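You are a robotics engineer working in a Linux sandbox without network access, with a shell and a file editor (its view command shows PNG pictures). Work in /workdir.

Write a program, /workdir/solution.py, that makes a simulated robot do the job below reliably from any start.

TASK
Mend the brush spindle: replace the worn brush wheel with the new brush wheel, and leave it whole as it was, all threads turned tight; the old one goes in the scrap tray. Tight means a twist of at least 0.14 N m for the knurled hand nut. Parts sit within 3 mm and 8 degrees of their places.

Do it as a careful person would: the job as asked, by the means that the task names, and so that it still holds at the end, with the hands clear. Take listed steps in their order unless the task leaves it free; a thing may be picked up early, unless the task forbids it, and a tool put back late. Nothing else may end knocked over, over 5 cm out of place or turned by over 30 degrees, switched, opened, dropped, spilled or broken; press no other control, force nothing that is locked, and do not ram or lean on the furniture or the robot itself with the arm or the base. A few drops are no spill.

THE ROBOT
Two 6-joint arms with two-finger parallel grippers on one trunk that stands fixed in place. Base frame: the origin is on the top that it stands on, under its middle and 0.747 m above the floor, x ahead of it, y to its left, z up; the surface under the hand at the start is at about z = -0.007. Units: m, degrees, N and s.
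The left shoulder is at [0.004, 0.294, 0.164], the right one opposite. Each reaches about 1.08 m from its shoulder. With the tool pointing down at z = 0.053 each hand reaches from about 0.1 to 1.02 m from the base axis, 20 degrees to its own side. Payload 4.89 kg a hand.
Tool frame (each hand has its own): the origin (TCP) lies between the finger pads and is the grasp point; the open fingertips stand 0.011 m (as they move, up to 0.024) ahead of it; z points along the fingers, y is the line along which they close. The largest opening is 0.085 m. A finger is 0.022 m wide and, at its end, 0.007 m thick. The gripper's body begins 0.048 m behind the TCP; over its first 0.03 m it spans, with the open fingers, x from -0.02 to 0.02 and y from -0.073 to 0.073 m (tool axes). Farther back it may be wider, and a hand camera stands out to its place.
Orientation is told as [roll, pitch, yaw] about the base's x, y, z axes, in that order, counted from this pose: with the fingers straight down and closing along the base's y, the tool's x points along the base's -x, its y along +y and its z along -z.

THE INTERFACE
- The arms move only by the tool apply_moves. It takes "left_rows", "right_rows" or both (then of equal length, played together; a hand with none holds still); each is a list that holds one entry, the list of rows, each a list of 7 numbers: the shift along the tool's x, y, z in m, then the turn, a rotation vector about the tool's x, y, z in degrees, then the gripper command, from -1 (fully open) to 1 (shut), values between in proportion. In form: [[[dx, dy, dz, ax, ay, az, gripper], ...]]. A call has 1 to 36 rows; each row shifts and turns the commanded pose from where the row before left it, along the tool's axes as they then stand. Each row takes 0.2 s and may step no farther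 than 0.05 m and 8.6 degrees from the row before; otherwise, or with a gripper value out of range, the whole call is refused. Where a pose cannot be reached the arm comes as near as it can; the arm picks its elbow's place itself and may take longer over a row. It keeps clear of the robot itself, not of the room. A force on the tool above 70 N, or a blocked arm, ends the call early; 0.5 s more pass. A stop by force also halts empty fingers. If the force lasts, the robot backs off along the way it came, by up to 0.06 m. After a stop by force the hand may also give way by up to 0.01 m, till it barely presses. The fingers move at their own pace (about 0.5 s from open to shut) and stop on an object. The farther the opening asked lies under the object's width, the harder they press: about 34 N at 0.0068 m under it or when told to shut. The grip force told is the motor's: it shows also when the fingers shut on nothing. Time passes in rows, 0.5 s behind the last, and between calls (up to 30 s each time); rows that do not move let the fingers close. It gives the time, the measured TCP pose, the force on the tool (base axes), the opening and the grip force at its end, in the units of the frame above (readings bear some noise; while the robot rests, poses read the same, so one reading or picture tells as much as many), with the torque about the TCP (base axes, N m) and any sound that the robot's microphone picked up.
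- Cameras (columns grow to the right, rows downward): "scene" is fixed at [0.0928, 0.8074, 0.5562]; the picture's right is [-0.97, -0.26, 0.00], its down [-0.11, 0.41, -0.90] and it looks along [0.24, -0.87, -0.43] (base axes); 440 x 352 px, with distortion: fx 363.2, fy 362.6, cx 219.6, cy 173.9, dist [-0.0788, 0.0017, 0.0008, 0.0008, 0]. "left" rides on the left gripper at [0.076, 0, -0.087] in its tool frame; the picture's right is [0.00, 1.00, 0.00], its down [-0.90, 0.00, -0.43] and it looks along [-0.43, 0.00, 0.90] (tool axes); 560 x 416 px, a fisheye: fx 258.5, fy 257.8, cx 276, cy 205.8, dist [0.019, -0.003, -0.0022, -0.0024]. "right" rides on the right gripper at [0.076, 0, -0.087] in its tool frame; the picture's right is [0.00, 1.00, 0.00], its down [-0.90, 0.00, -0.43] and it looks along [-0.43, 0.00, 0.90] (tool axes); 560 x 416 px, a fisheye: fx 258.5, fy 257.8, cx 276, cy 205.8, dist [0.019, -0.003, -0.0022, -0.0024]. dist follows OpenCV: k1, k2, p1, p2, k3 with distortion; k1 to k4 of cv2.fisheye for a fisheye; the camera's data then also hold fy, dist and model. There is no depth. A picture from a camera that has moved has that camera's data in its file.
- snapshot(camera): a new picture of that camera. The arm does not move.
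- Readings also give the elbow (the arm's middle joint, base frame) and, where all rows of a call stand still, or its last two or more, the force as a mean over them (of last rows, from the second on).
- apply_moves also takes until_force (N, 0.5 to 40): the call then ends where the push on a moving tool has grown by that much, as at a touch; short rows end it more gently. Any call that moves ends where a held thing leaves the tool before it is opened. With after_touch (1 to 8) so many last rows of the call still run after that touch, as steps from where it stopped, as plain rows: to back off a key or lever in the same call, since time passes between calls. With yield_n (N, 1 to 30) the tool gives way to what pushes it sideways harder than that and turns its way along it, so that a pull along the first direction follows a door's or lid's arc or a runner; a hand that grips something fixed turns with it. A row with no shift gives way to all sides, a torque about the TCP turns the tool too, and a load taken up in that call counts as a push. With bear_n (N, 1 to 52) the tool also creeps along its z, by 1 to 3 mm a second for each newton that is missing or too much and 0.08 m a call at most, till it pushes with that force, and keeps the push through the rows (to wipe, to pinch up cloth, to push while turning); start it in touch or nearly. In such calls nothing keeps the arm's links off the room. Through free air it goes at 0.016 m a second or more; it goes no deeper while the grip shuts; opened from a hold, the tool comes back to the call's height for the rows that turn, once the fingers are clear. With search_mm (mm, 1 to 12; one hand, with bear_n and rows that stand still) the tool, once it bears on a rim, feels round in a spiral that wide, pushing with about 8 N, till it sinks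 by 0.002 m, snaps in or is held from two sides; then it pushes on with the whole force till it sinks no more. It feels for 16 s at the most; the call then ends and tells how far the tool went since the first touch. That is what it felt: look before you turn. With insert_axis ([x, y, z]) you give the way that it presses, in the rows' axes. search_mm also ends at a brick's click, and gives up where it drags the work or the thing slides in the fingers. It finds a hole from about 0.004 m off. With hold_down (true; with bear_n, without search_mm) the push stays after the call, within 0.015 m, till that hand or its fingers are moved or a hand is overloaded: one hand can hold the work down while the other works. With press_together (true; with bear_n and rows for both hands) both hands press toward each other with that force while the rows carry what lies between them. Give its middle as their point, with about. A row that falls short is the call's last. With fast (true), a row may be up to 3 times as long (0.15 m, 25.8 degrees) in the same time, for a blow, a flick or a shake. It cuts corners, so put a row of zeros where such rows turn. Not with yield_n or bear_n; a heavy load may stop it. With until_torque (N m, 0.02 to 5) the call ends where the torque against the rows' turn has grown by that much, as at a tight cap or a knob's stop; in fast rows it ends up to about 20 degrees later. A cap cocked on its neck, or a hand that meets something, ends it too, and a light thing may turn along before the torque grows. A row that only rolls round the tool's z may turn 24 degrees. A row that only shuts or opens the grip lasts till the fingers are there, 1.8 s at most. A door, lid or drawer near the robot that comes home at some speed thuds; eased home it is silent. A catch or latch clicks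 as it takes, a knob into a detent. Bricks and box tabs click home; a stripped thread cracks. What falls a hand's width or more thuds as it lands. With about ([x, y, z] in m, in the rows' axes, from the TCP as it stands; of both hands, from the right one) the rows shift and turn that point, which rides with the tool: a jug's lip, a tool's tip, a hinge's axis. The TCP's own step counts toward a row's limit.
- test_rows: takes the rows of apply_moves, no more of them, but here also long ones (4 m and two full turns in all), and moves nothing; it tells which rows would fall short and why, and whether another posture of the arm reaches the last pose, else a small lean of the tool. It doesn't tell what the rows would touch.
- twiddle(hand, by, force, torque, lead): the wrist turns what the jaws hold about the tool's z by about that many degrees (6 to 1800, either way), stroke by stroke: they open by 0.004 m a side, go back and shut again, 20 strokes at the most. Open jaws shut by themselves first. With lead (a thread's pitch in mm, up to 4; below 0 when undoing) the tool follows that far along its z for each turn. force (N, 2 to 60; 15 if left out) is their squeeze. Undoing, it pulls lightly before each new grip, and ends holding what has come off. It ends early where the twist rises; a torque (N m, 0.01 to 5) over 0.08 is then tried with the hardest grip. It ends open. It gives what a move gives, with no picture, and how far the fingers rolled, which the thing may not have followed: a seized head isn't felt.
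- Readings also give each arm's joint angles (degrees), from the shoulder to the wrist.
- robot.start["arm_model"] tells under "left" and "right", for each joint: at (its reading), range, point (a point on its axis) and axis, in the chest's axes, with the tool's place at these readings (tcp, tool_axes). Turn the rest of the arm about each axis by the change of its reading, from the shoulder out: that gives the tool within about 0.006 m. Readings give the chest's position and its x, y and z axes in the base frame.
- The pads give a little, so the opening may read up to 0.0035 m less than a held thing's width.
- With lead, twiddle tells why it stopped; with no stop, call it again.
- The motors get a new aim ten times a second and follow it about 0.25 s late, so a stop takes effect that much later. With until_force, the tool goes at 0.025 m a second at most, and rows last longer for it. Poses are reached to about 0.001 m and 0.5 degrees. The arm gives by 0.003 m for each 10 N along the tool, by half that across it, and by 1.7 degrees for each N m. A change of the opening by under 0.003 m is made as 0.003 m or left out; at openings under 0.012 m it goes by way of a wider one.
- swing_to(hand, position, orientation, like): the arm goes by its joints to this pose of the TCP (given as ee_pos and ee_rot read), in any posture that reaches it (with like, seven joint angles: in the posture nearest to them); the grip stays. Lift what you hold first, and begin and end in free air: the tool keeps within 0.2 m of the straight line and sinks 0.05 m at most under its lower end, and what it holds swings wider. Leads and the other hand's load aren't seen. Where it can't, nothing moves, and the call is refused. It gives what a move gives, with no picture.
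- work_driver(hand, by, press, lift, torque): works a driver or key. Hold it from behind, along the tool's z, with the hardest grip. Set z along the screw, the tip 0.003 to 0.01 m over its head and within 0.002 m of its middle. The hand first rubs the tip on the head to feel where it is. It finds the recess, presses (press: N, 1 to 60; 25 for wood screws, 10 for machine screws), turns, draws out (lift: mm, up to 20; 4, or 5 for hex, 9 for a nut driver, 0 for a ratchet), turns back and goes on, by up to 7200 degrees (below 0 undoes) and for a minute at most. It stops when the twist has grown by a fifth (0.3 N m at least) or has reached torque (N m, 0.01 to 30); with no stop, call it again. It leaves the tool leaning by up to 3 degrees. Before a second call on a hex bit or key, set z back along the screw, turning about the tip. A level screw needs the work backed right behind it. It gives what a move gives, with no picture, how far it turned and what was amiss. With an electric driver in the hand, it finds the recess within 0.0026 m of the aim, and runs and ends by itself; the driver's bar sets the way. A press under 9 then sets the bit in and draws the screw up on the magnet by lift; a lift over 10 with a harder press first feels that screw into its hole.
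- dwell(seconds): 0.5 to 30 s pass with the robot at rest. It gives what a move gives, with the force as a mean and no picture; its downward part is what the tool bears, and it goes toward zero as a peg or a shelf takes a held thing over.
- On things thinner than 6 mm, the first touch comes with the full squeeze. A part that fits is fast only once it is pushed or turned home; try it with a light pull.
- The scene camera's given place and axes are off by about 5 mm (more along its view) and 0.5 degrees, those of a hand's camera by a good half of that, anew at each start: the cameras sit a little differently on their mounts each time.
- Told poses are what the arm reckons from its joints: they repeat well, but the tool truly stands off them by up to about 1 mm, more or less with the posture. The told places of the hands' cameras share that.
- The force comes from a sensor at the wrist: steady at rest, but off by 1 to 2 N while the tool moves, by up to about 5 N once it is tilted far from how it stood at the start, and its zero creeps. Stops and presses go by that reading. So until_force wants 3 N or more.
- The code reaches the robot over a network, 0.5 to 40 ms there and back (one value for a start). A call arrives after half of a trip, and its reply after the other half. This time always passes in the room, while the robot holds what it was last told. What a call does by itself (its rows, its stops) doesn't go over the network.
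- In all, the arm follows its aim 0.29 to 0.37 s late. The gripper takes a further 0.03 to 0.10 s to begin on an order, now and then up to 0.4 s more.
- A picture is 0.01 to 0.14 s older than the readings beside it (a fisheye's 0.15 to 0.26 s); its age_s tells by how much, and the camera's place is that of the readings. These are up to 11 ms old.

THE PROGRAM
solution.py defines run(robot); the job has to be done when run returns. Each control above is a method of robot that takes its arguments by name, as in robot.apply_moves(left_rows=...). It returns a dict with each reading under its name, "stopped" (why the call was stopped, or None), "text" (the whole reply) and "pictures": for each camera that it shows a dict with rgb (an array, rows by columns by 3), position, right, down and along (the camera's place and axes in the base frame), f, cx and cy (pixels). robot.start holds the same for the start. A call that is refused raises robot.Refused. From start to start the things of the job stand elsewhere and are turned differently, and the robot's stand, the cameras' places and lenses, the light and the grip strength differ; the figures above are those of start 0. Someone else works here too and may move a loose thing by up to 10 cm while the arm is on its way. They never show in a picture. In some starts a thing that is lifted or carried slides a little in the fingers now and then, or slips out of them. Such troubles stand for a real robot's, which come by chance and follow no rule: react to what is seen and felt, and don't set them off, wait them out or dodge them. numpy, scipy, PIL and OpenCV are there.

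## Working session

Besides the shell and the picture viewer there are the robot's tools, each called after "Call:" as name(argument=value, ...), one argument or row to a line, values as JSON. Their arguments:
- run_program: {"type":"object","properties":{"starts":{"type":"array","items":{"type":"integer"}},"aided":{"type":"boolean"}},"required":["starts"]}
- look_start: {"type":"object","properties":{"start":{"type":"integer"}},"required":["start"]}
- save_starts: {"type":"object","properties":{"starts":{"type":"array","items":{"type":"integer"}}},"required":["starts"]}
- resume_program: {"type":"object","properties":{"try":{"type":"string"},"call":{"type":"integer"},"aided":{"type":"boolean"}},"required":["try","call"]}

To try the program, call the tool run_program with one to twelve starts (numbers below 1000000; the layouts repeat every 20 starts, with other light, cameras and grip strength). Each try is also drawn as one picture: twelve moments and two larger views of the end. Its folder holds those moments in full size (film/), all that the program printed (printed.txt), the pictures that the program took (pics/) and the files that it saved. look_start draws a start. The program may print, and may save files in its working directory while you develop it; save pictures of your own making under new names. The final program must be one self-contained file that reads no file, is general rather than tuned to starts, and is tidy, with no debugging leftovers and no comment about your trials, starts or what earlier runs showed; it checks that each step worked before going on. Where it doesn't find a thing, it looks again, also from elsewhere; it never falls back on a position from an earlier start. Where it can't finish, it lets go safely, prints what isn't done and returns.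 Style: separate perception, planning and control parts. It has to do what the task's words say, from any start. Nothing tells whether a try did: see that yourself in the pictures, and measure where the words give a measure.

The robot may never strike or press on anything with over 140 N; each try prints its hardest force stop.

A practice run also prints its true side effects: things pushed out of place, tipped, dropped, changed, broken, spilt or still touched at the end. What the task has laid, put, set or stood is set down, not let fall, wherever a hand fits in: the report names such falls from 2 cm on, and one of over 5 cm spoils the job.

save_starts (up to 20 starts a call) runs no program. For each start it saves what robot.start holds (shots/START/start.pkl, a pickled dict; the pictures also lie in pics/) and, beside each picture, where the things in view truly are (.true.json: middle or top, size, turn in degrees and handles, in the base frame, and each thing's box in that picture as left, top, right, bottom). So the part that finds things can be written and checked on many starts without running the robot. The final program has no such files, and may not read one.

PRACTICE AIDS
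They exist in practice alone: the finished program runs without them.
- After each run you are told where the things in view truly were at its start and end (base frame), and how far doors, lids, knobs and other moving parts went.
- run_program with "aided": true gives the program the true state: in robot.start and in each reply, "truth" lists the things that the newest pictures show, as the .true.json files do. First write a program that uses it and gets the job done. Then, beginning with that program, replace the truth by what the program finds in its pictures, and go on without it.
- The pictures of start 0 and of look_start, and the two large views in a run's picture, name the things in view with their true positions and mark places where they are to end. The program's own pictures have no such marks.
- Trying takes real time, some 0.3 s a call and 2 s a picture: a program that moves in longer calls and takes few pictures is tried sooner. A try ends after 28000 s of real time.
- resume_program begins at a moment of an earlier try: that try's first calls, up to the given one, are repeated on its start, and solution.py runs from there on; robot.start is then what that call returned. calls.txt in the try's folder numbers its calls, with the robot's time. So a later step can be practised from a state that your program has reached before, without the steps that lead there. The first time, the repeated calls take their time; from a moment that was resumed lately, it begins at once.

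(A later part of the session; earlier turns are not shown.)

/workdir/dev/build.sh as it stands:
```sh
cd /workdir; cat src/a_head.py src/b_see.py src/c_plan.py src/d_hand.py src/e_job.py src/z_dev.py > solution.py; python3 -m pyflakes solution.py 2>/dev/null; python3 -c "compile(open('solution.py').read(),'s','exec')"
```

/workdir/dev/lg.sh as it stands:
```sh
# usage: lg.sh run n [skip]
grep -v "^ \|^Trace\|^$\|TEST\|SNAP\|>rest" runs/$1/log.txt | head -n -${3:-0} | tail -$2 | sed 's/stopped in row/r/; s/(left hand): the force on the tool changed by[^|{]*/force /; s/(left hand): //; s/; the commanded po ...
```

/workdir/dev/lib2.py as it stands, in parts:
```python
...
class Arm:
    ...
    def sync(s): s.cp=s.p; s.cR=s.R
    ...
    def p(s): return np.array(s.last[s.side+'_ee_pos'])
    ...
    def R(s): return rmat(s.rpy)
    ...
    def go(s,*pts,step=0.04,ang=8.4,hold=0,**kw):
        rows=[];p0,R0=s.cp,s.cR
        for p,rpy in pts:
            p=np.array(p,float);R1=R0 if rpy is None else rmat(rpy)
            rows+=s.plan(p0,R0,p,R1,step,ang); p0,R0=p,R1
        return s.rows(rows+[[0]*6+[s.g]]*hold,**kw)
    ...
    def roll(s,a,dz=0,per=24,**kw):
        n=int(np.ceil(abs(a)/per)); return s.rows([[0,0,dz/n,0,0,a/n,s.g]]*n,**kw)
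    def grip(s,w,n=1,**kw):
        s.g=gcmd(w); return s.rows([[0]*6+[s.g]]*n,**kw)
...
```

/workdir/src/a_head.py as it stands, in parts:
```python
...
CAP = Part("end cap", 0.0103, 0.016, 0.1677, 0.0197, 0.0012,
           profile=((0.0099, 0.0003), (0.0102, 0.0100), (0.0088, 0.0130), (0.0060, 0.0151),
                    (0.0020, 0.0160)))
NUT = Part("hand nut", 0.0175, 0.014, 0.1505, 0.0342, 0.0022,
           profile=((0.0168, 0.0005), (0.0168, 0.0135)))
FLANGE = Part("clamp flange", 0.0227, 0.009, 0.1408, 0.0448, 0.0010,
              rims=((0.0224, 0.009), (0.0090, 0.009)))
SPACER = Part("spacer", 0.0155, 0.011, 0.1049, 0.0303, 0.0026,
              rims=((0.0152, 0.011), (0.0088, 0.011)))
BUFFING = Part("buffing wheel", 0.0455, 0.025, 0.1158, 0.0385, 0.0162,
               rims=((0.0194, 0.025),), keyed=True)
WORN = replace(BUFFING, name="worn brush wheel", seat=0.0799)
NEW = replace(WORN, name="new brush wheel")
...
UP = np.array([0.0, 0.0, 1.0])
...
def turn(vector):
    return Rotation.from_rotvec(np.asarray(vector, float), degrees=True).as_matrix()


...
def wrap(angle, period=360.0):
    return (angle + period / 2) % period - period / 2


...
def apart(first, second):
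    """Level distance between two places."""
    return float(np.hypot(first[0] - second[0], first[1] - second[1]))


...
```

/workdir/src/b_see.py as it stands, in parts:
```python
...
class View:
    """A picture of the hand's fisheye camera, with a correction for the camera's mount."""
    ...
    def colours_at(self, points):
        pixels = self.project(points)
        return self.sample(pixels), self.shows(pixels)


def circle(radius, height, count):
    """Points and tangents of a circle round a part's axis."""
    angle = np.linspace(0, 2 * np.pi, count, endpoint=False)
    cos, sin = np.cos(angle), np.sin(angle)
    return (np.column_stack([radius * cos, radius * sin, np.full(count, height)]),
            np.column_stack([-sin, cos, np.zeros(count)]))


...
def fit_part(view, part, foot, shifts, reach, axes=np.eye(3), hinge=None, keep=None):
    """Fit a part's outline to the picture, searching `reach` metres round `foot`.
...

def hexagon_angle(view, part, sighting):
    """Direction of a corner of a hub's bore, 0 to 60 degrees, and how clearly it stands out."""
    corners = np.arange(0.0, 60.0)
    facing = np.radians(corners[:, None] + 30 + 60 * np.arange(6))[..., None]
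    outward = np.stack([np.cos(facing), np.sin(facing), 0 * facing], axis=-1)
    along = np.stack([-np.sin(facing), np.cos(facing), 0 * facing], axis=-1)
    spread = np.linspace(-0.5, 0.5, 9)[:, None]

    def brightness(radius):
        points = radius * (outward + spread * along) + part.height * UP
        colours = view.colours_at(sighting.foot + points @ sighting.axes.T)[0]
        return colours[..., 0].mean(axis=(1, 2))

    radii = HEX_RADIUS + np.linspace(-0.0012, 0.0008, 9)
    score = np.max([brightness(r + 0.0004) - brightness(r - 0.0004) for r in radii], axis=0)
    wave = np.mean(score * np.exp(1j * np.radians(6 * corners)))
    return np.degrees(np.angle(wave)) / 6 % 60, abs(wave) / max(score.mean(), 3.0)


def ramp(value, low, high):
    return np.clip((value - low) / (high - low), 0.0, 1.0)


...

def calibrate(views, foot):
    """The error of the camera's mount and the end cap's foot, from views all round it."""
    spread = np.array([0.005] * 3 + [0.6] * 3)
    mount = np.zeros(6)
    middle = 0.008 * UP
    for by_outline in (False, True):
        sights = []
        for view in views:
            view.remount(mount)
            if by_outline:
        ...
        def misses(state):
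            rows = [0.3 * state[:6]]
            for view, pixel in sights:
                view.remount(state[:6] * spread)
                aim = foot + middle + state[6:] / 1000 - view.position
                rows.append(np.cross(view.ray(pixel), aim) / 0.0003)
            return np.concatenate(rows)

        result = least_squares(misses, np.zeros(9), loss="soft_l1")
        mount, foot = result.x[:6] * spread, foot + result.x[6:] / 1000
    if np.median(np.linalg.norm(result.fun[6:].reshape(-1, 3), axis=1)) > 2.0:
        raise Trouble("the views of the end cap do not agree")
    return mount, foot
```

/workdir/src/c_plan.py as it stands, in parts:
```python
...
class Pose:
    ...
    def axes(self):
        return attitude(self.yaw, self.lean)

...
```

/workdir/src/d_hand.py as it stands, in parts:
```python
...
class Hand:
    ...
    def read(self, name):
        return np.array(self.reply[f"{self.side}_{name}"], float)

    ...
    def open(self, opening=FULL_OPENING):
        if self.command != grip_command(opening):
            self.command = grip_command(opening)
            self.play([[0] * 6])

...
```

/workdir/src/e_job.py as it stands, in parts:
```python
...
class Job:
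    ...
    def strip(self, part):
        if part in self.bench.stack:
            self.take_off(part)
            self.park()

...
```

```bash
cd /workdir && cat > dev/e9.py <<'E'
def run(robot):
    L=Arm(robot,'left'); Rr=Arm(robot,'right')
    Rr.go(([0.34,-0.18,0.5],[0,0,0]),([0.33,-0.15,0.3],[0,-45,85]),([0.31,-0.1,0.12],[0,-75,88]),hold=2)
    robot.snapshot(camera='right')
    def sp(tag):
        c=[t['centre'] for t in L.last['truth'] if t['name'] in('brass spacer',) and t['centre'][2]!=0.071]
        print(tag,L.last['time'],L.last.get('heard'),(L.last['stopped'] or '')[:20],c,np.round(L.p[2]-c[0][2],3)); return L.p[2]-c[0][2]>0.046
    z=L.p[2]; p=L.p
    L.z(z+0.085,step=0.005,until_force=12); sp('up')
    L.go(([0.24,0.14,z+0.085],None),([0.24,0.14,0.054],None),step=0.02); sp('carry')
    L.z(0.03,step=0.002,until_force=3); sp('touch'); L.sync()
    L.grip(0.056); L.z(L.cp[2]+0.05); robot.dwell(seconds=5); L.z(L.cp[2]-0.05); L.grip(0); L.z(L.cp[2]+0.006,step=0.003)
    if sp('regrip'): return
    L.roll(48); L.roll(-48)
    if sp('roll'): return
    for st in (0.01,0.02,0.03,0.04,0.05):
        L.go((L.cp+[-st,0,0],None),step=0.0499)
        if sp(f'side{st}'): return
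        L.go((L.cp+[st,0,0],None),step=0.01)
    for st in (0.01,0.02,0.03,0.04):
        L.go((L.cp+[-st,0,0],None),(L.cp,None),step=0.0499)
        if sp(f'shake{st}'): return
E
cat dev/lib2.py dev/e9.py > solution.py
```

```text
(no output)
```

Call:
resume_program(
  try="011_start15",
  call=139,
  aided=true,
)

```text
start 15: the program ran to its end; ended at 234 s after 27 calls; force stops 0; side effects: bs mop is still touched; picture: runs/018_start15/film.png
truly, at the start (base frame, m): spindle stand middle [0.394, 0.168, 0.085], turned -127.0 degrees; black brush wheel middle [0.394, 0.168, 0.053], turned -127.0 degrees; new brush wheel middle [0.212, 0.326, 0.009], turned -130.0 degrees; buffing wheel middle [0.394, 0.168, 0.125], turned -127.0 degrees; clamp flange middle [0.394, 0.168, 0.142], turned -127.0 degrees; knurled hand nut middle [0.394, 0.168, 0.155], turned -127.0 degrees; end cap middle [0.394, 0.168, 0.173], turned -127.0 degrees; worn brush wheel middle [0.394, 0.168, 0.089], turned -127.0 degrees; scrap tray inside top [0.425, -0.036, 0.001], turned -108.0 degrees; leaflet middle [0.663, 0.025, 0.129], turned -96.0 degrees; scrap tray middle [0.425, -0.036, 0.008], turned -108.0 degrees
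truly, at the end (base frame, m): spindle stand middle [0.394, 0.168, 0.085], turned -127.0 degrees; black brush wheel middle [0.394, 0.168, 0.053], turned -128.0 degrees; brass spacer middle [0.394, 0.168, 0.071], turned -128.0 degrees; new brush wheel middle [0.212, 0.326, 0.009], turned -130.0 degrees; brass spacer middle [0.241, 0.141, 0.008], turned -128.0 degrees; buffing wheel middle [0.241, 0.141, 0.026], turned -128.0 degrees; clamp flange middle [0.29, 0.04, 0.001], turned -128.0 degrees; knurled hand nut middle [0.509, 0.28, 0.004], turned -125.0 degrees; end cap middle [0.388, 0.318, 0.005], turned 145.0 degrees; worn brush wheel middle [0.394, 0.168, 0.089], turned -128.0 degrees; scrap tray inside top [0.425, -0.036, 0.001], turned -108.0 degrees; scrap tray middle [0.425, -0.036, 0.008], turned -108.0 degrees; leaflet middle [0.663, 0.025, 0.129], turned -96.0 degrees
up 200.0 None  [[0.394, 0.167, 0.192]] 0.042
carry 204.2 None  [[0.241, 0.141, 0.01]] 0.043
touch 205.9 None stopped in row 6 (le [[0.241, 0.14, 0.002]] 0.043
regrip 217.0 None  [[0.241, 0.141, 0.008]] 0.042
roll 219.0 None  [[0.241, 0.141, 0.008]] 0.042
side0.01 219.8 None  [[0.231, 0.141, 0.009]] 0.042
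side0.02 221.6 None  [[0.221, 0.141, 0.008]] 0.043
side0.03 223.4 None  [[0.211, 0.141, 0.008]] 0.043
side0.04 225.4 None  [[0.201, 0.141, 0.008]] 0.043
side0.05 227.9 None  [[0.191, 0.141, 0.008]] 0.043
shake0.01 230.5 None  [[0.241, 0.141, 0.008]] 0.043
shake0.02 231.5 None  [[0.241, 0.141, 0.008]] 0.043
shake0.03 232.5 None  [[0.241, 0.141, 0.009]] 0.042
shake0.04 233.5 None  [[0.241, 0.141, 0.008]] 0.042
```

```bash
cd /workdir && cat > dev/e9.py <<'E'
def run(robot):
    L=Arm(robot,'left'); Rr=Arm(robot,'right')
    Rr.go(([0.34,-0.18,0.5],[0,0,0]),([0.33,-0.15,0.3],[0,-45,85]),([0.31,-0.1,0.12],[0,-75,88]),hold=2)
    robot.snapshot(camera='right')
    def sp(tag):
        c=[t['centre'] for t in L.last['truth'] if t['name'] in('brass spacer',) and t['centre'][2]!=0.071]
        print(tag,L.last['time'],L.F,L.last.get('heard'),(L.last['stopped'] or '')[:20],c,np.round(L.p-c[0],3)); return L.p[2]-c[0][2]>0.046
    z=L.p[2]; p=L.p
    L.z(z+0.036,step=0.005,until_force=12); sp('up')
    for d in (2,1,1,1,1,-6):
        L.go((L.cp+[0,d/1000,0],None),hold=2)
        if sp('shear'): return
    L.z(z+0.063,step=0.005,until_force=12); sp('up')
    for d in (4,1,1,1,1,1,1,1):
        L.go((L.cp+[0,d/1000,0],None),hold=2)
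        if sp('shear'): return
E
cat dev/lib2.py dev/e9.py > solution.py
```

```text
(no output)
```

Call:
resume_program(
  try="011_start15",
  call=139,
  aided=true,
)

```text
start 15: the program ran to its end; ended at 215 s after 17 calls; force stops 0; side effects: bs mop is still touched; picture: runs/019_start15/film.png
truly, at the start (base frame, m): spindle stand middle [0.394, 0.168, 0.085], turned -127.0 degrees; black brush wheel middle [0.394, 0.168, 0.053], turned -127.0 degrees; new brush wheel middle [0.212, 0.326, 0.009], turned -130.0 degrees; buffing wheel middle [0.394, 0.168, 0.125], turned -127.0 degrees; clamp flange middle [0.394, 0.168, 0.142], turned -127.0 degrees; knurled hand nut middle [0.394, 0.168, 0.155], turned -127.0 degrees; end cap middle [0.394, 0.168, 0.173], turned -127.0 degrees; worn brush wheel middle [0.394, 0.168, 0.089], turned -127.0 degrees; scrap tray inside top [0.425, -0.036, 0.001], turned -108.0 degrees; leaflet middle [0.663, 0.025, 0.129], turned -96.0 degrees; scrap tray middle [0.425, -0.036, 0.008], turned -108.0 degrees
truly, at the end (base frame, m): spindle stand middle [0.394, 0.168, 0.085], turned -127.0 degrees; black brush wheel middle [0.394, 0.168, 0.054], turned -128.0 degrees; brass spacer middle [0.394, 0.168, 0.072], turned -128.0 degrees; new brush wheel middle [0.212, 0.326, 0.009], turned -130.0 degrees; brass spacer middle [0.394, 0.172, 0.17], turned -128.0 degrees; buffing wheel middle [0.394, 0.173, 0.188], turned -128.0 degrees; clamp flange middle [0.29, 0.04, 0.001], turned -128.0 degrees; knurled hand nut middle [0.509, 0.28, 0.004], turned -125.0 degrees; end cap middle [0.388, 0.318, 0.005], turned 145.0 degrees; worn brush wheel middle [0.394, 0.168, 0.09], turned -128.0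 degrees; scrap tray inside top [0.425, -0.036, 0.001], turned -108.0 degrees; scrap tray middle [0.425, -0.036, 0.008], turned -108.0 degrees; leaflet middle [0.663, 0.025, 0.129], turned -96.0 degrees
up 198.0 [ 0.3  0.  -1.2] None  [[0.394, 0.167, 0.143]] [0.001 0.    0.042]
shear 199.3 [ 0.19 -2.19 -1.24] None  [[0.394, 0.169, 0.143]] [ 0.    -0.001  0.043]
shear 200.5 [-0.47 -4.94 -0.27] None  [[0.394, 0.169, 0.143]] [ 0.    -0.001  0.042]
shear 201.7 [-1.08 -8.98 -0.5 ] None  [[0.394, 0.169, 0.143]] [ 0.    -0.     0.042]
shear 202.9 [ -1.   -10.18  -1.8 ] None  [[0.394, 0.169, 0.143]] [0.    0.    0.042]
shear 204.1 [ -1.86 -14.55  -1.24] None  [[0.394, 0.169, 0.143]] [0.    0.001 0.043]
shear 205.3 [-0.34  0.   -0.89] None  [[0.395, 0.167, 0.143]] [-0.     0.     0.042]
up 207.1 [-0.1  0.5 -1.3] None  [[0.395, 0.167, 0.17]] [-0.     0.     0.043]
shear 208.3 [ 0.01 -0.18 -0.79] None  [[0.394, 0.171, 0.17]] [ 0.    -0.     0.042]
shear 209.5 [-0.85 -3.44 -0.26] None  [[0.394, 0.171, 0.17]] [0.001 0.    0.042]
shear 210.7 [-0.89 -3.86 -0.3 ] None  [[0.394, 0.171, 0.17]] [0.001 0.    0.042]
shear 211.9 [-0.49 -8.57 -2.42] None  [[0.394, 0.171, 0.17]] [0.001 0.001 0.042]
shear 213.1 [  0.84 -11.68  -0.67] None  [[0.394, 0.171, 0.17]] [0.    0.001 0.042]
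shear 214.3 [ -0.35 -13.57  -0.77] None  [[0.394, 0.172, 0.17]] [0.001 0.001 0.042]
shear 215.4 [  0.15 -14.35  -0.08] None  [[0.394, 0.168, 0.072], [0.394, 0.172, 0.17]] [0.    0.005 0.141]
```

```bash
cd /workdir && cat > dev/e9.py <<'E'
def run(robot):
    L=Arm(robot,'left'); Rr=Arm(robot,'right')
    Rr.go(([0.34,-0.18,0.5],[0,0,0]),([0.33,-0.15,0.3],[0,-45,85]),([0.31,-0.1,0.12],[0,-75,88]),hold=2)
    robot.snapshot(camera='right')
    def sp(tag):
        c=[t['centre'] for t in L.last['truth'] if t['name'] in('brass spacer',) and t['centre'][2]!=0.071]
        print(tag,L.last['time'],L.last.get('heard'),(L.last['stopped'] or '')[:20],c,np.round(L.p-c[0],3)); return np.linalg.norm(L.p-c[0])>0.045
    z=L.p[2]; p=L.p
    L.z(z+0.085,step=0.005,until_force=12); sp('up')
    L.go(([0.26,0.15,z+0.085],None),([0.26,0.15,0.05],None),step=0.02); sp('carry')
    for st in (0.025,0.03,0.04,0.049):
        for sg in (-1,1):
            L.go((L.cp+[sg*st*3,0,0],None),step=st+1e-4)
            if sp(f'side{st}'): return
    for st in (0.02,0.03,0.04,0.049):
        for sg in (1,-1):
            L.go((L.cp+[0,0,sg*st*3],None),step=st+1e-4)
            if sp(f'vert{st}'): return
E
cat dev/lib2.py dev/e9.py > solution.py
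```

```text
(no output)
```

Call:
resume_program(
  try="011_start15",
  call=139,
  aided=true,
)

```text
start 15: the program ran to its end; ended at 206 s after 6 calls; force stops 0; side effects: bs mop is still touched; picture: runs/020_start15/film.png
truly, at the start (base frame, m): spindle stand middle [0.394, 0.168, 0.085], turned -127.0 degrees; black brush wheel middle [0.394, 0.168, 0.053], turned -127.0 degrees; new brush wheel middle [0.212, 0.326, 0.009], turned -130.0 degrees; buffing wheel middle [0.394, 0.168, 0.125], turned -127.0 degrees; clamp flange middle [0.394, 0.168, 0.142], turned -127.0 degrees; knurled hand nut middle [0.394, 0.168, 0.155], turned -127.0 degrees; end cap middle [0.394, 0.168, 0.173], turned -127.0 degrees; worn brush wheel middle [0.394, 0.168, 0.089], turned -127.0 degrees; scrap tray inside top [0.425, -0.036, 0.001], turned -108.0 degrees; leaflet middle [0.663, 0.025, 0.129], turned -96.0 degrees; scrap tray middle [0.425, -0.036, 0.008], turned -108.0 degrees
truly, at the end (base frame, m): spindle stand middle [0.394, 0.168, 0.085], turned -127.0 degrees; black brush wheel middle [0.394, 0.168, 0.053], turned -128.0 degrees; brass spacer middle [0.394, 0.168, 0.071], turned -128.0 degrees; new brush wheel middle [0.212, 0.326, 0.009], turned -130.0 degrees; brass spacer middle [0.257, 0.152, 0.002], turned -130.0 degrees; buffing wheel middle [0.257, 0.152, 0.023], turned -133.0 degrees; clamp flange middle [0.29, 0.04, 0.001], turned -128.0 degrees; knurled hand nut middle [0.509, 0.28, 0.004], turned -125.0 degrees; end cap middle [0.388, 0.318, 0.005], turned 145.0 degrees; worn brush wheel middle [0.394, 0.168, 0.089], turned -128.0 degrees; scrap tray inside top [0.425, -0.036, 0.001], turned -108.0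 degrees; scrap tray middle [0.425, -0.036, 0.008], turned -108.0 degrees; leaflet middle [0.663, 0.025, 0.129], turned -96.0 degrees
up 200.0 None  [[0.394, 0.167, 0.192]] [0.    0.    0.042]
carry 204.0 None  [[0.263, 0.151, 0.008]] [-0.002 -0.001  0.043]
side0.025 205.2 None  [[0.187, 0.152, 0.005]] [-0.002 -0.001  0.043]
side0.025 206.4 None  [[0.257, 0.152, 0.002]] [ 0.002 -0.     0.046]
```

```bash
cd /workdir && cat > dev/slides.py <<'E'
import re,sys,numpy as np
for d in sys.argv[1:]:
    prev=None; step=''
    for l in open(d+'/log.txt'):
        if l.startswith('STEP'): step=l[5:].strip()
        m=re.search(r'in hand \[(.*)\] t(\d+)',l)
        if l.startswith('NOTE table'):
            v=np.array(re.search(r'\[(.*?)\]',l).group(1).split(),float)
            if np.abs(v).max()>6: print(d[5:],l.strip()[:90])
        if not m:
            if re.match(r'\d+ t',l): prev=None
            continue
        v=np.array(m.group(1).split()+[m.group(2)],float)
        if prev is not None and np.abs(v-prev).max()>1.9 and 'lower_on' not in l: print(d[5:],step,' '.join(l.split()[:3]),prev,v)
        prev=v
E
python3 dev/slides.py runs/010* runs/011*; for s in 4 9; do echo == $s; awk '/STEP fit the new/{f=1} f' runs/011_start$s/log.txt > /tmp/l.txt; mkdir -p runs/tmp; cp /tmp/l.txt runs/tmp/log.txt; sh dev/lg.sh tmp 200 | sed -n '3p;8,24p'; done; grep -h "NOTE spindle end cap" runs/01[01]*/log.txt | cut -c30-100
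```

```text
010_start1 press the end cap on 422 t562.3 fit_cap>feel [ 0.1  0.3 -0.2  0. ] [-0.7  0.2  4.1  0. ]
010_start11 press the end cap on 418 t567.6 fit_cap>feel [-0.2  0.2  0.9  0. ] [-0.8 -0.3  4.4  0. ]
011_start10 take off the hand nut 106 t151.7 strip>take_off>roll [ 0.  -1.6  0.5  0. ] [0.1 1.2 0.4 0. ]
011_start10 NOTE table new brush wheel snap 23 [61.1 1.6 0.0] sup 0.92 vs truth [-1.4 -0.2 -2.4] tilt 
011_start10 screw the hand nut tight 340 t424.5 fit_nut>roll [0.7 0.9 2.4 0. ] [ 1.5 -1.1  2.3  0. ]
011_start12 screw the hand nut tight 371 t478.1 fit_nut>regrip_nut>settle>move [0.1 0.3 0.4 0. ] [-1.   0.6 -1.6  0. ]
011_start15 take off the end cap 50 t55.8 park>set_down>let_go>open [0.9 0.1 2.  0. ] [ 1.9 -1.9  1.1  0. ]
011_start2 take off the clamp flange 115 t166.1 strip>take_off>feel [ 0.8 -0.5 -0.1  0. ] [ -0.5   0.3 -42.1   0. ]
011_start3 take off the spacer 159 t226.3 strip>take_off>feel [ 0.6 -0.5  1.5  0. ] [-0.1 -0.9 -0.5  1. ]
011_start5 fit the new brush wheel 205 t286.0 fit>bring>travel>move [ 1.2 -0.   1.7  0. ] [   7.5    0.4 -147.5    0. ]
011_start6 take off the hand nut 83 t112.0 unscrew>regrip_nut>settle>move [-0.1  0.1  0.3  0. ] [-0.1  0.1 -1.8  0. ]
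011_start6 fit the buffing wheel 295 t375.6 fit>bring>travel>move [-0.2 -0.3 -0.6  0. ] [   2.1   -0.3 -140.9    0. ]
== 4
NOTE table new brush wheel snap 23 [-0.7 -0.4 0.0] sup 0.71 vs truth [-0.1 0.1 -0.2] tilt 0 yaw -135.0
198 t277.2 settle>move [295.5 172.4 33.3] [0.0 29.9 15.0] F [0.0 0.5 -0.9] Tz 0.11 op 0.0584 0.1 
199 t278.9 shut_on>open [295.3 172.3 33.9] [-0.3 30.1 14.9] F [-0.3 0.7 -0.8] Tz 0.07 op 0.0384 32.0 
NOTE hold new brush wheel snap 24 [1.1 0.3 0.0] sup 0.53 vs truth [1.0 0.2 -0.2] tilt 0 yaw -136.0
203 t282.9 travel>move [259.0 11.3 222.9] [0.2 30.5 1.9] F [-0.5 1.0 -1.7] Tz 0.13 op 0.0384 31.4 | in hand [0.9 -0.3 0.2] t1
204 t283.7 lower_on_shaft>move [259.3 11.5 214.5] [-0.1 30.0 1.8] F [0.1 1.4 -1.3] Tz 0.12 op 0.0384 31.6 | in hand [0.2 -0.3 0.6] t0
205 t284.5 settle>move [259.7 12.4 214.7] [0.5 29.8 1.5] F [0.1 1.1 -1.9] Tz 0.13 op 0.0384 31.5 | in hand [0.7 0.4 0.4] t1
206 t285.3 settle>move [259.2 11.6 214.5] [-0.1 30.0 1.8] F [0.0 1.1 -1.7] Tz 0.13 op 0.0384 31.6 | in hand [0.3 -0.4 -0.4] t0
NOTE hold new brush wheel snap 25 [0.5 0.0 0.0] sup 0.43 vs truth [0.1 -0.6 0.4] tilt 0 yaw -149.0
209 t288.4 lower_on_shaft>feel [258.8 11.6 182.6] [-0.1 30.0 1.8] F [-0.1 1.6 -1.4] Tz 0.17 op 0.0384 31.9 | in hand [-0.3 0.6 0.5] t0
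210 t290.4 lower_on_shaft>feel [258.4 11.7 169.5] [-0.1 30.0 1.8] F [0.0 0.7 -1.4] Tz 0.1 op 0.0384 31.6 | in hand [0.1 0.5 0.6] t0
211 t291.2 settle>move [258.8 11.4 170.2] [0.0 30.1 1.8] F [-0.8 1.5 -1.0] Tz 0.09 op 0.0384 31.6 | in hand [0.8 -0.3 -0.1] t0
212 t292.1 settle>move [258.7 11.4 170.0] [-0.1 30.0 1.8] F [-0.1 1.2 -1.1] Tz 0.1 op 0.0384 31.8 | in hand [0.8 -0.2 0.1] t0
213 t292.9 settle>move [258.7 11.9 169.9] [-0.2 30.1 1.2] F [-1.3 -0.7 -1.0] Tz 0.12 op 0.0384 31.5 | in hand [0.9 0.3 0.2] t0
214 t294.5 lower_on_shaft>feel [258.8 11.7 153.8] [-0.1 30.0 1.3] F [-0.6 0.4 -2.1] Tz 0.07 op 0.0384 31.4 STOP r 6 force | in hand [0.7 0.5 0.3] t0
NOTE lower new brush wheel snap 25 [-0.2 -0.1 40.0] sup 0.00 vs truth [-0.7 -0.4 -0.3] tilt 0 yaw -149.0
215 t295.3 lower_on_shaft>move [259.0 11.4 157.7] [0.4 30.0 2.0] F [-3.8 -1.7 -3.6] Tz 0.1 op 0.0384 32.4 | in hand [0.5 0.5 -0.6] t1
NOTE hold new brush wheel snap 26 [0.8 0.0 0.0] sup 0.35 vs truth [0.3 -0.5 0.7] tilt 1 yaw -149.0
== 9
NOTE table new brush wheel snap 23 [0.1 -1.0 0.0] sup 0.68 vs truth [-1.3 -1.0 -1.1] tilt 0 yaw -49.0
186 t281.5 settle>move [266.3 244.8 33.0] [0.2 29.9 -0.1] F [-0.8 -2.1 -1.1] Tz -0.15 op 0.0592 0.0 
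187 t282.4 settle>move [266.5 245.0 32.8] [-0.3 30.1 0.2] F [-1.1 -2.0 -1.0] Tz -0.14 op 0.0592 0.0 
188 t283.4 shut_on>open [267.0 244.8 32.8] [-0.4 30.1 0.2] F [-0.9 -1.7 -0.6] Tz -0.11 op 0.038 30.5 
NOTE hold new brush wheel snap 24 [-0.2 -0.0 0.0] sup 0.40 vs truth [-1.4 -0.4 -1.1] tilt 0 yaw -49.0
192 t287.6 travel>move [317.0 54.4 222.0] [0.0 30.1 2.3] F [-1.0 -1.3 -1.3] Tz -0.09 op 0.0376 31.0 | in hand [1.3 -0.2 0.9] t0
193 t288.4 lower_on_shaft>move [316.6 54.6 213.3] [0.0 30.1 2.3] F [-1.1 -2.1 -1.2] Tz -0.14 op 0.0376 30.5 | in hand [0.8 0.6 0.6] t0
NOTE hold new brush wheel snap 25 [-1.2 -0.0 0.0] sup 0.41 vs truth [-1.9 0.3 -0.4] tilt 0 yaw -45.0
196 t291.6 lower_on_shaft>feel [316.9 55.3 181.0] [0.0 30.1 2.3] F [-1.0 -1.8 -1.0] Tz -0.12 op 0.0376 30.7 | in hand [1.4 -0.1 0.9] t0
197 t292.5 settle>move [317.2 54.3 180.8] [-0.2 29.8 2.6] F [-1.2 -2.0 -0.8] Tz -0.14 op 0.0376 30.9 | in hand [0.9 0.0 1.1] t0
198 t293.4 settle>move [316.3 54.4 180.6] [-0.1 29.8 2.6] F [-1.0 -2.0 -1.4] Tz -0.14 op 0.0376 30.6 | in hand [0.8 -0.1 0.3] t0
199 t294.3 settle>move [316.9 55.2 180.3] [0.1 30.3 2.2] F [-1.0 -2.0 -1.0] Tz -0.13 op 0.0376 30.3 | in hand [1.6 -0.1 0.6] t0
200 t296.2 lower_on_shaft>feel [316.5 54.3 169.2] [0.1 30.2 2.2] F [-0.7 -1.7 -1.0] Tz -0.11 op 0.0376 30.6 | in hand [0.9 -0.2 0.7] t0
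201 t297.1 settle>move [316.4 54.4 169.0] [-0.1 29.8 2.6] F [-0.9 -1.5 -1.4] Tz -0.1 op 0.0376 30.0 | in hand [0.7 -0.1 0.9] t1
202 t298.0 settle>move [316.7 54.6 169.0] [-0.2 30.1 2.5] F [-3.9 -3.2 -0.4] Tz -0.12 op 0.0376 30.9 | in hand [1.6 -0.3 0.9] t0
203 t299.9 lower_on_shaft>feel [316.6 54.4 147.3] [0.3 29.9 2.3] F [-1.6 -2.1 -2.2] Tz -0.14 op 0.0376 30.8 STOP r 7 force | in hand [1.6 0.5 0.6] t1
NOTE lower new brush wheel snap 25 [-0.1 -0.2 34.6] sup 0.00 vs truth [-1.6 -0.8 -0.6] tilt 1 yaw -45.0
204 t300.8 lower_on_shaft>move [316.7 54.9 151.8] [-0.1 30.1 2.5] F [-4.8 -4.4 -2.3] Tz -0.13 op 0.0376 31.4 | in hand [1.7 0.3 1.1] t0
[0.2 0.1 0.0] sup 0.99 vs truth [-0.1 0.0 -0.2] tilt 0 yaw -142.0
[0.4 -0.0 0.0] sup 1.00 vs truth [0.2 0.4 -1.2] tilt 0 yaw -73.0
[0.1 0.0 0.0] sup 0.97 vs truth [-0.5 -0.6 -2.2] tilt 0 yaw -88.0
[0.3 -0.1 0.0] sup 0.90 vs truth [0.3 0.4 -1.0] tilt 0 yaw -83.0
[0.5 -0.2 0.0] sup 0.97 vs truth [0.6 -0.5 -2.5] tilt 0 yaw -127.0
[0.0 -0.0 0.0] sup 0.99 vs truth [0.2 -0.2 0.8] tilt 0 yaw -33.0
[0.0 -0.1 0.0] sup 0.93 vs truth [-0.6 0.5 -0.5] tilt 0 yaw -79.0
[0.0 0.0 0.0] sup 0.99 vs truth [-0.6 0.1 -1.2] tilt 0 yaw -109.0
[0.1 0.1 0.0] sup 0.99 vs truth [0.6 0.7 0.0] tilt 0 yaw -92.0
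[0.2 -0.1 0.0] sup 0.94 vs truth [-0.6 0.1 -1.5] tilt 0 yaw -81.0
[0.2 -0.0 0.0] sup 0.92 vs truth [-0.0 -0.1 0.8] tilt 0 yaw -67.0
[0.3 -0.0 0.0] sup 0.99 vs truth [0.5 0.1 -0.2] tilt 0 yaw -33.0
[-0.1 -0.2 0.0] sup 0.94 vs truth [0.6 -0.2 -0.1] tilt 0 yaw -98.0
[0.1 0.1 0.0] sup 0.97 vs truth [-0.5 0.5 -0.9] tilt 0 yaw -51.0
```

```bash
cd /workdir && grep -h -B1 "NOTE cap" runs/011*/log.txt | grep -v "^--" | sed 's/STOP.*/STOP/' | cut -c1-140 | head -24; python3 - <<'E'
import pickle,cv2,numpy as np
ims=[]
for n in (11,13,15,17,19,21, 40,37,34,31,28,25):
    d=pickle.load(open(f'runs/011_start8/s{n:03d}.pkl','rb')); ims.append(cv2.resize(d['rgb'][180:330,196:356,::-1],None,fx=1.6,fy=1.6,interpolation=cv2.INTER_CUBIC))
cv2.imwrite('v/a.png',np.vstack([np.hstack(ims[:6]),np.hstack(ims[6:])]))
E
```

```text
414 t541.5 fit_cap>feel [452.0 95.8 201.1] [0.1 -0.2 0.2] F [0.2 -0.6 2.7] Tz 0.01 op 0.0 25.5 STOP
NOTE cap None end cap snap 42 [0.6 0.4 2.6] sup 0.00 vs truth [0.0 -0.2 39.1] tilt 0 yaw -87.0
415 t543.6 fit_cap>feel [451.9 95.8 200.4] [0.1 0.1 0.2] F [0.4 -1.3 1.1] Tz -0.01 op 0.0 25.5 STOP
NOTE cap snap end cap snap 42 [0.5 0.4 1.9] sup 0.00 vs truth [-0.1 -0.2 39.4] tilt 0 yaw -87.0
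428 t558.1 fit_cap>feel [449.0 137.1 200.6] [0.1 -0.3 -0.2] F [1.2 -1.3 1.1] Tz 0.03 op 0.0 34.1 STOP
NOTE cap snap end cap snap 40 [0.0 -0.4 0.9] sup 0.00 vs truth [0.0 0.1 39.6] tilt 0 yaw -95.0
420 t547.6 fit_cap>feel [253.9 72.3 202.1] [0.1 0.2 -0.4] F [-1.6 -0.4 3.3] Tz 0.01 op 0.0 26.2 STOP
NOTE cap None end cap snap 40 [0.5 -0.8 1.6] sup 0.00 vs truth [-0.1 -0.7 39.1] tilt 0 yaw -6.0
421 t549.7 fit_cap>feel [253.2 72.5 201.2] [-0.1 0.1 -0.4] F [-1.4 -1.5 2.8] Tz -0.01 op 0.0 25.9 STOP
NOTE cap snap end cap snap 40 [-0.2 -0.6 0.7] sup 0.00 vs truth [-0.8 -0.5 39.2] tilt 0 yaw -6.0
432 t554.0 fit_cap>feel [321.0 -24.5 202.8] [0.2 0.3 0.2] F [0.5 0.3 1.9] Tz 0.02 op 0.0 29.2 STOP
NOTE cap None end cap snap 40 [0.8 -0.7 1.3] sup 0.00 vs truth [1.0 -0.5 39.8] tilt 0 yaw -74.0
433 t556.1 fit_cap>feel [320.1 -24.2 201.9] [0.1 0.1 0.2] F [0.0 0.2 0.8] Tz 0.01 op 0.0 28.8 STOP
NOTE cap snap end cap snap 40 [-0.1 -0.4 0.4] sup 0.00 vs truth [0.1 -0.2 39.9] tilt 0 yaw -74.0
418 t539.3 fit_cap>feel [349.9 119.6 202.9] [0.3 0.1 -0.1] F [0.0 0.2 3.2] Tz -0.02 op 0.0 33.8 STOP
NOTE cap None end cap snap 40 [0.2 -0.4 1.3] sup 0.00 vs truth [-0.1 -0.4 39.9] tilt 0 yaw -86.0
419 t541.3 fit_cap>feel [350.1 119.7 202.1] [-0.2 0.1 -0.1] F [0.4 0.4 1.3] Tz -0.02 op 0.0 35.6 STOP
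NOTE cap snap end cap snap 40 [0.4 -0.3 0.5] sup 0.00 vs truth [1.1 -0.3 40.1] tilt 0 yaw -86.0
```

View /workdir/v/a.png

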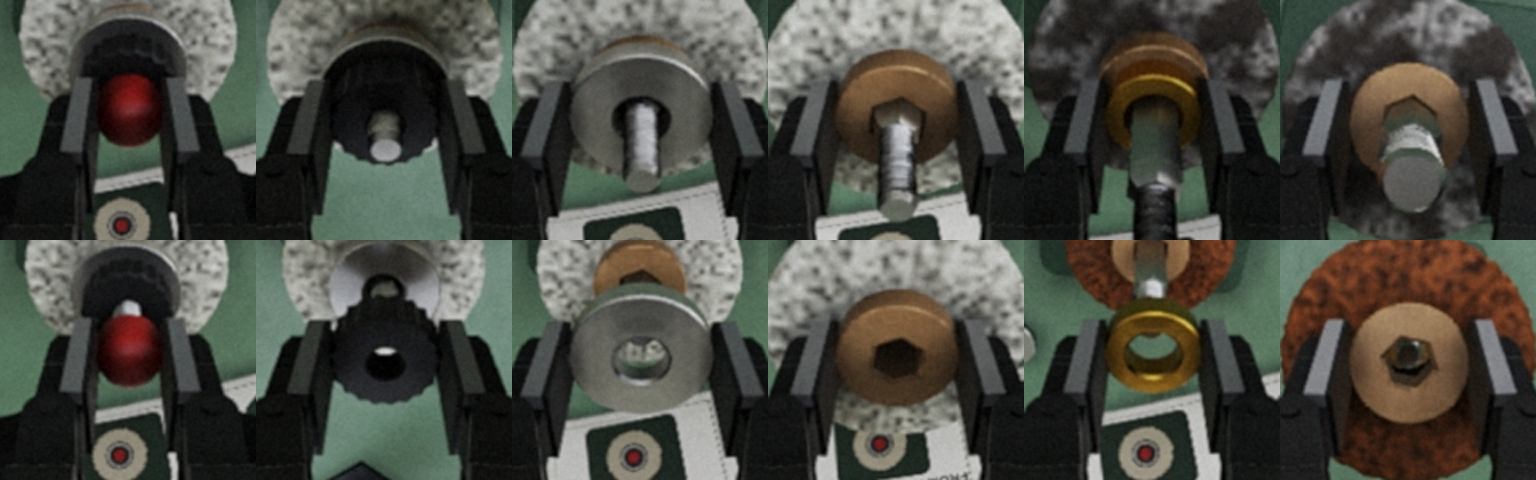

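```bash
cd /workdir && python3 - <<'E'
s=open('src/b_see.py').read()
a=s.index("def hexagon_angle"); b=s.index("def ramp(")
s=s[:a]+'''def hexagon_angle(view, part, sighting):
    """Direction of a corner of a hub's bore, 0 to 60 degrees."""
    outward = circle(1.0, 0.0, 72)[0]
    radii = np.arange(0.0055, 0.0112, 0.0001)
    points = radii[:, None, None] * outward + part.height * UP
    colours = view.colours_at(sighting.foot + points @ sighting.axes.T)[0]
    wood = colours[..., 0] - 0.7 * colours[..., 2]
    rise = np.maximum(ndimage.gaussian_filter1d(wood, 3, axis=0, order=1, mode="nearest"), 1e-6)
    edge = radii @ rise ** 4 / np.sum(rise ** 4, axis=0)
    ripple = np.clip(edge - ndimage.median_filter(edge, 13, mode="wrap"), -0.0007, 0.0007)
    return np.degrees(np.angle(ripple @ (outward[:, 0] + 1j * outward[:, 1]) ** 6)) / 6 % 60


'''+s[b:]
s=s.replace('''def calibrate(views, foot):
    """The error of the camera's mount and the end cap's foot, from views all round it."""''','''def calibrate(views, foot, height_known=False):
    """The error of the camera's mount and the end cap's foot, from views all round it."""
    freedom = np.array([0.001, 0.001, 0.0 if height_known else 0.001])''')
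s=s.replace("foot + middle + state[6:] / 1000 - view.position","foot + middle + state[6:] * freedom - view.position").replace("foot + result.x[6:] / 1000","foot + result.x[6:] * freedom")
open('src/b_see.py','w').write(s)
E
cat > dev/data.py <<'E'
import pickle,sys,time,glob,os
exec(open('src/a_head.py').read()+open('src/b_see.py').read()+open('src/c_plan.py').read())
np.set_printoptions(precision=2,suppress=True,linewidth=170)
NAMES={"hand nut": "knurled hand nut", "spacer": "brass spacer"}
def tr(d,part,near):
    ts=[t for t in d['truth'] if t['name']==NAMES.get(part.name,part.name)]
    if not ts: return None
    t=min(ts,key=lambda t:np.linalg.norm(np.array(t['centre'])-near)); t['foot']=np.array(t['centre'])-[0,0,part.height/2]; return t
PARTS={p.name:p for p in (CAP,NUT,FLANGE,SPACER,BUFFING,WORN,NEW)}
def load(d,n): return pickle.load(open(f'{d}/s{n:03d}.pkl','rb'))
E
cat > dev/t5.py <<'E'
exec(open('dev/data.py').read())
import re
out={}
for d in sorted(glob.glob('runs/01[01]_*')):
    P=[load(d,i) for i in range(10)]; V=[View(p) for p in P]
    T={t['name']:t for p in P for t in p['truth']}
    z=np.mean([T[NAMES.get(p.name,p.name)]['centre'][2]-p.height/2-p.seat for p in (CAP,NUT,FLANGE,BUFFING,WORN)])
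    c=np.array([*T['end cap']['centre'][:2],z+CAP.seat])
    m,f=calibrate(V,c,True); m0,f0=calibrate(V,c); m1,f1=calibrate(V[3:],c); m2,f2=calibrate(V[3:],c,True)
    print(d,(f-c)*1000,(f0-c)*1000,(f1-c)*1000,m[:3]*1000,m[3:],m2[:3]*1000,m2[3:])
    notes=[re.match(r'NOTE (\w+) (.*) snap (\d+)',l).groups() for l in open(d+'/log.txt') if re.match('NOTE (hold|table|spindle)',l)]
    out[d]=(m2,f2-CAP.seat*UP,f2-c,notes)
pickle.dump(out,open('dev/cal.pkl','wb'))
E
python3 dev/t5.py
```

```text
runs/010_start1 [-0.3  -0.08  0.  ] [-0.29 -0.09  0.13] [-0.25 -0.1   0.29] [-2.37  0.23 -6.33] [-0.36 -0.05 -0.13] [-2.18  0.45 -5.89] [-0.27 -0.13 -0.25]
runs/010_start11 [-0.12  0.4   0.  ] [-0.12  0.4  -1.08] [-0.13  0.41 -0.65] [-0.67 -1.33  5.19] [-0.07  0.45  0.24] [-0.81 -1.79  5.48] [-0.24  0.51  0.37]
runs/011_start10 [-0.5  -0.57  0.  ] [-0.56 -0.59 -2.23] [-0.49 -0.51 -1.68] [-0.15  1.6  -4.98] [0.07 0.13 0.03] [-0.23  1.71 -4.43] [ 0.12  0.18 -0.04]
runs/011_start12 [0.04 0.51 0.  ] [-0.02  0.52 -0.6 ] [-0.01  0.54 -0.44] [ 0.24  1.85 -0.04] [-0.03  0.17 -0.24] [-0.1   1.88  0.13] [-0.02  0.29 -0.12]
runs/011_start15 [ 0.21 -0.3   0.  ] [ 0.11 -0.3  -0.47] [ 0.27 -0.27 -0.96] [-1.39  1.76 -6.12] [-0.05  0.05 -0.18] [-1.16  2.1  -5.48] [ 0.06 -0.02 -0.16]
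runs/011_start17 [ 0.12 -0.19  0.  ] [ 0.11 -0.17  0.35] [ 0.1  -0.16 -1.35] [-0.91  3.37  2.38] [-0.04  0.18  0.34] [-0.65  2.75  2.3 ] [-0.27  0.08  0.43]
runs/011_start2 [-0.61  0.58  0.  ] [-0.6   0.55 -0.11] [-0.63  0.62  0.01] [ 5.52  2.14 -0.49] [-0.11  0.21  0.15] [ 4.76  2.02 -0.24] [-0.14  0.48  0.17]
runs/011_start3 [-0.57  0.1   0.  ] [-0.59  0.09 -1.15] [-0.61  0.09 -1.02] [ 1.11  0.3  -3.91] [-0.24 -0.18  0.19] [ 1.31 -0.09 -3.6 ] [-0.36 -0.26  0.14]
runs/011_start4 [0.5  0.66 0.  ] [ 0.49  0.65 -0.22] [ 0.48  0.68 -0.09] [0.45 2.78 2.81] [ 0.28 -0.15  0.04] [0.17 2.44 2.88] [ 0.17 -0.06  0.03]
runs/011_start5 [-0.72  0.28  0.  ] [-0.72  0.26 -2.02] [-0.77  0.24 -1.79] [ 1.99 -2.07 -2.75] [-0.33 -0.1   0.07] [ 1.82 -2.24 -2.56] [-0.39 -0.06  0.03]
runs/011_start6 [-0.26 -0.12  0.  ] [-0.24 -0.15  0.54] [-0.21 -0.09 -0.67] [2.46 0.45 3.35] [-0.13  0.34  0.03] [2.05 0.45 3.89] [-0.11  0.47  0.03]
runs/011_start7 [0.22 0.16 0.  ] [0.24 0.17 0.15] [0.23 0.2  0.21] [-0.36  2.93 -1.34] [0.06 0.29 0.1 ] [-0.36  2.77 -1.29] [-0.    0.27  0.11]
runs/011_start8 [0.72 0.03 0.  ] [ 0.72 -0.    0.32] [0.75 0.05 0.26] [0.38 2.68 0.95] [0.19 0.16 0.12] [-0.18  2.21  0.71] [0.03 0.35 0.1 ]
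runs/011_start9 [-0.51  0.43  0.  ] [-0.54  0.45 -0.63] [-0.56  0.39 -0.81] [1.34 3.12 1.83] [-0.27  0.34  0.1 ] [1.95 2.72 1.53] [-0.42  0.12  0.11]
```

```bash
cd /workdir && cat > dev/t6.py <<'E'
exec(open('dev/data.py').read())
from collections import defaultdict
from multiprocessing import Pool
cal=pickle.load(open('dev/cal.pkl','rb'))
items=defaultdict(list)
for d,(m,S,off,notes) in cal.items():
    for tag,name,n in dict.fromkeys(notes):
        p=load(d,int(n)); part=PARTS[name]; t=tr(p,part,p['ee_pos'])
        if t is None or t['tilt']>1: continue
        on=apart(t['foot'],S)<0.01; h=t['foot'][2]-S[2]
        if on and tag=='hold' and not (h>0.175 or abs(h-part.seat)<0.002): continue
        if tag=='spindle' and not on: continue
        ctx=tag+('' if tag!='hold' else '_pin' if h>0.175 else '_sp' if on else '_tab')
        c=t['foot']+(off if on else 0)
        if ctx!='hold_pin': c[2]=S[2]+(part.seat if on else 0)
        items[name].append((ctx,View(p,m),c,turn(p['ee_rot'][2]*UP),t['yaw']))
def ev(a):
    name,part=a; R=defaultdict(list)
    for ctx,v,c,H,yaw in items[name]:
        keep=(lambda o:np.abs(o@H[:,1])<0.8*part.width/2) if 'hold' in ctx else None
        x=fit_part(v,part,c,LEVEL,0.004,keep=keep); y=fit_part(v,part,x.foot,np.eye(3),0.001,keep=keep)
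        R[ctx].append([*(H.T@(x.foot-c))[:2]*1000,x.support,(y.foot[2]-c[2])*1000,wrap(hexagon_angle(v,part,x)-yaw-30,60) if part.keyed else 0])
    s=f'{name} {part.rims} {part.profile}\n'
    for ctx,r in sorted(R.items()):
        r=np.array(r); s+=f'   {ctx:9s}{len(r):3d} x {r[:,0].mean():5.2f}±{r[:,0].std():.2f} y {r[:,1].mean():5.2f}±{r[:,1].std():.2f} sup {r[:,2].mean():.2f} min {r[:,2].min():.2f} z {r[:,3].mean():5.1f}±{r[:,3].std():.1f}'+(f' hex {r[:,4].mean():.1f} max {abs(r[:,4]).max():.1f}' if part.keyed else '')+'\n'
    return s
exec(sys.argv[1])
with Pool(os.cpu_count()) as P: print(''.join(P.map(ev,J)))
E
nproc; python3 dev/t6.py "
hub=dict(rims=(),profile=((0.0194,0.0152),(0.0194,0.024),(0.0186,0.025)))
J=[('new brush wheel',NEW),('new brush wheel',replace(NEW,**hub)),('worn brush wheel',replace(WORN,**hub)),('buffing wheel',replace(BUFFING,**hub)),('hand nut',NUT),('end cap',CAP),
('spacer',replace(SPACER,rims=(),profile=((0.0152,0.0008),(0.0152,0.0102),(0.0145,0.011)))),('clamp flange',replace(FLANGE,rims=(),profile=((0.0224,0.0008),(0.0224,0.0082),(0.0217,0.009))))]"
```

```text
2
new brush wheel ((0.0194, 0.025),) ()
   hold_pin  11 x -0.01±0.66 y -0.11±0.70 sup 0.57 min 0.45 z  -3.4±0.3 hex -0.2 max 11.0
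   hold_tab  12 x -0.13±0.58 y -0.14±0.62 sup 0.63 min 0.51 z  -3.2±0.6 hex 0.2 max 5.8
   table     13 x -0.08±0.56 y  0.03±0.42 sup 0.88 min 0.57 z  -4.4±0.9 hex -0.1 max 2.5
new brush wheel () ((0.0194, 0.0152), (0.0194, 0.024), (0.0186, 0.025))
   hold_pin  11 x  0.12±0.45 y  0.03±0.36 sup 0.81 min 0.64 z  -2.4±0.3 hex 0.0 max 7.3
   hold_tab  12 x  0.03±0.57 y  0.09±0.37 sup 0.84 min 0.60 z  -2.2±0.7 hex 0.1 max 6.0
   table     13 x  0.03±0.48 y -0.03±0.46 sup 0.96 min 0.76 z  -3.4±0.9 hex -0.0 max 2.0
worn brush wheel () ((0.0194, 0.0152), (0.0194, 0.024), (0.0186, 0.025))
   hold_sp   12 x  0.31±0.30 y -0.07±0.53 sup 0.70 min 0.56 z  -1.6±0.9 hex 0.1 max 15.8
   spindle   12 x  0.30±0.15 y  0.09±0.30 sup 0.86 min 0.78 z  -2.5±0.7 hex 2.7 max 14.3
buffing wheel () ((0.0194, 0.0152), (0.0194, 0.024), (0.0186, 0.025))
   hold_pin   7 x -0.14±0.53 y -0.17±0.48 sup 0.96 min 0.93 z  -0.3±0.5 hex -0.7 max 7.0
   hold_sp   13 x -0.18±0.26 y -0.16±0.51 sup 0.88 min 0.83 z  -0.0±0.3 hex 1.4 max 8.9
   hold_tab   8 x -0.00±0.49 y  0.05±0.46 sup 0.95 min 0.90 z  -0.1±0.4 hex 1.0 max 5.1
   spindle   13 x  0.14±0.15 y -0.17±0.37 sup 0.86 min 0.78 z  -0.9±0.4 hex 0.1 max 6.7
   table      8 x  0.33±0.49 y -0.03±0.56 sup 0.86 min 0.76 z  -1.7±0.4 hex 0.7 max 3.1
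hand nut () ((0.0168, 0.0005), (0.0168, 0.0135))
   hold_pin   7 x -0.79±0.87 y  0.01±0.37 sup 0.55 min 0.48 z  -3.9±1.6
   hold_sp   14 x -1.78±0.93 y -0.14±2.22 sup 0.55 min 0.47 z   1.3±1.5
   hold_tab   7 x  0.06±0.63 y -0.41±0.63 sup 0.52 min 0.48 z  -4.2±0.3
   spindle   14 x -0.05±0.59 y -0.01±0.14 sup 0.64 min 0.54 z  -4.7±0.4
   table      7 x  0.16±0.77 y  0.05±0.49 sup 0.69 min 0.59 z  -5.0±0.5
end cap () ((0.0099, 0.0003), (0.0102, 0.01), (0.0088, 0.013), (0.006, 0.0151), (0.002, 0.016))
   hold_pin   7 x  0.13±0.38 y -0.13±0.59 sup 0.93 min 0.87 z  -0.7±0.9
   hold_sp   14 x  0.03±0.22 y -0.01±0.12 sup 0.98 min 0.82 z  -0.8±0.6
   hold_tab   7 x  0.21±0.43 y  0.06±0.50 sup 0.90 min 0.58 z  -2.0±1.4
   spindle   14 x  0.05±0.15 y -0.07±0.12 sup 0.97 min 0.90 z  -0.6±0.4
   table      7 x  0.17±0.49 y  0.12±0.53 sup 0.99 min 0.97 z  -1.8±0.6
spacer () ((0.0152, 0.0008), (0.0152, 0.0102), (0.0145, 0.011))
   hold_pin   8 x  0.77±1.72 y -0.31±0.45 sup 0.87 min 0.70 z  -1.2±0.5
   hold_sp   12 x  1.59±3.85 y -0.41±1.06 sup 0.60 min 0.48 z   0.8±3.3
   hold_tab   8 x  0.06±0.78 y -0.15±0.23 sup 0.99 min 0.95 z  -0.1±0.2
   spindle   12 x -0.04±3.02 y  0.16±1.87 sup 0.68 min 0.57 z  -3.8±3.9
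   table      8 x  0.11±0.72 y -0.17±0.28 sup 0.90 min 0.85 z  -2.8±0.4
clamp flange () ((0.0224, 0.0008), (0.0224, 0.0082), (0.0217, 0.009))
   hold_pin   7 x  0.19±0.51 y -0.21±0.28 sup 0.89 min 0.80 z  -1.1±0.4
   hold_sp   14 x  2.66±1.88 y -1.09±1.97 sup 0.60 min 0.37 z  -0.1±2.1
   hold_tab   7 x  1.27±2.05 y  0.27±0.36 sup 0.78 min 0.52 z   0.1±1.5
   spindle   14 x  3.13±0.81 y  0.40±0.53 sup 0.65 min 0.51 z  -1.2±1.9
   table      7 x -0.10±0.54 y -0.22±0.42 sup 0.81 min 0.76 z  -2.6±0.4
```

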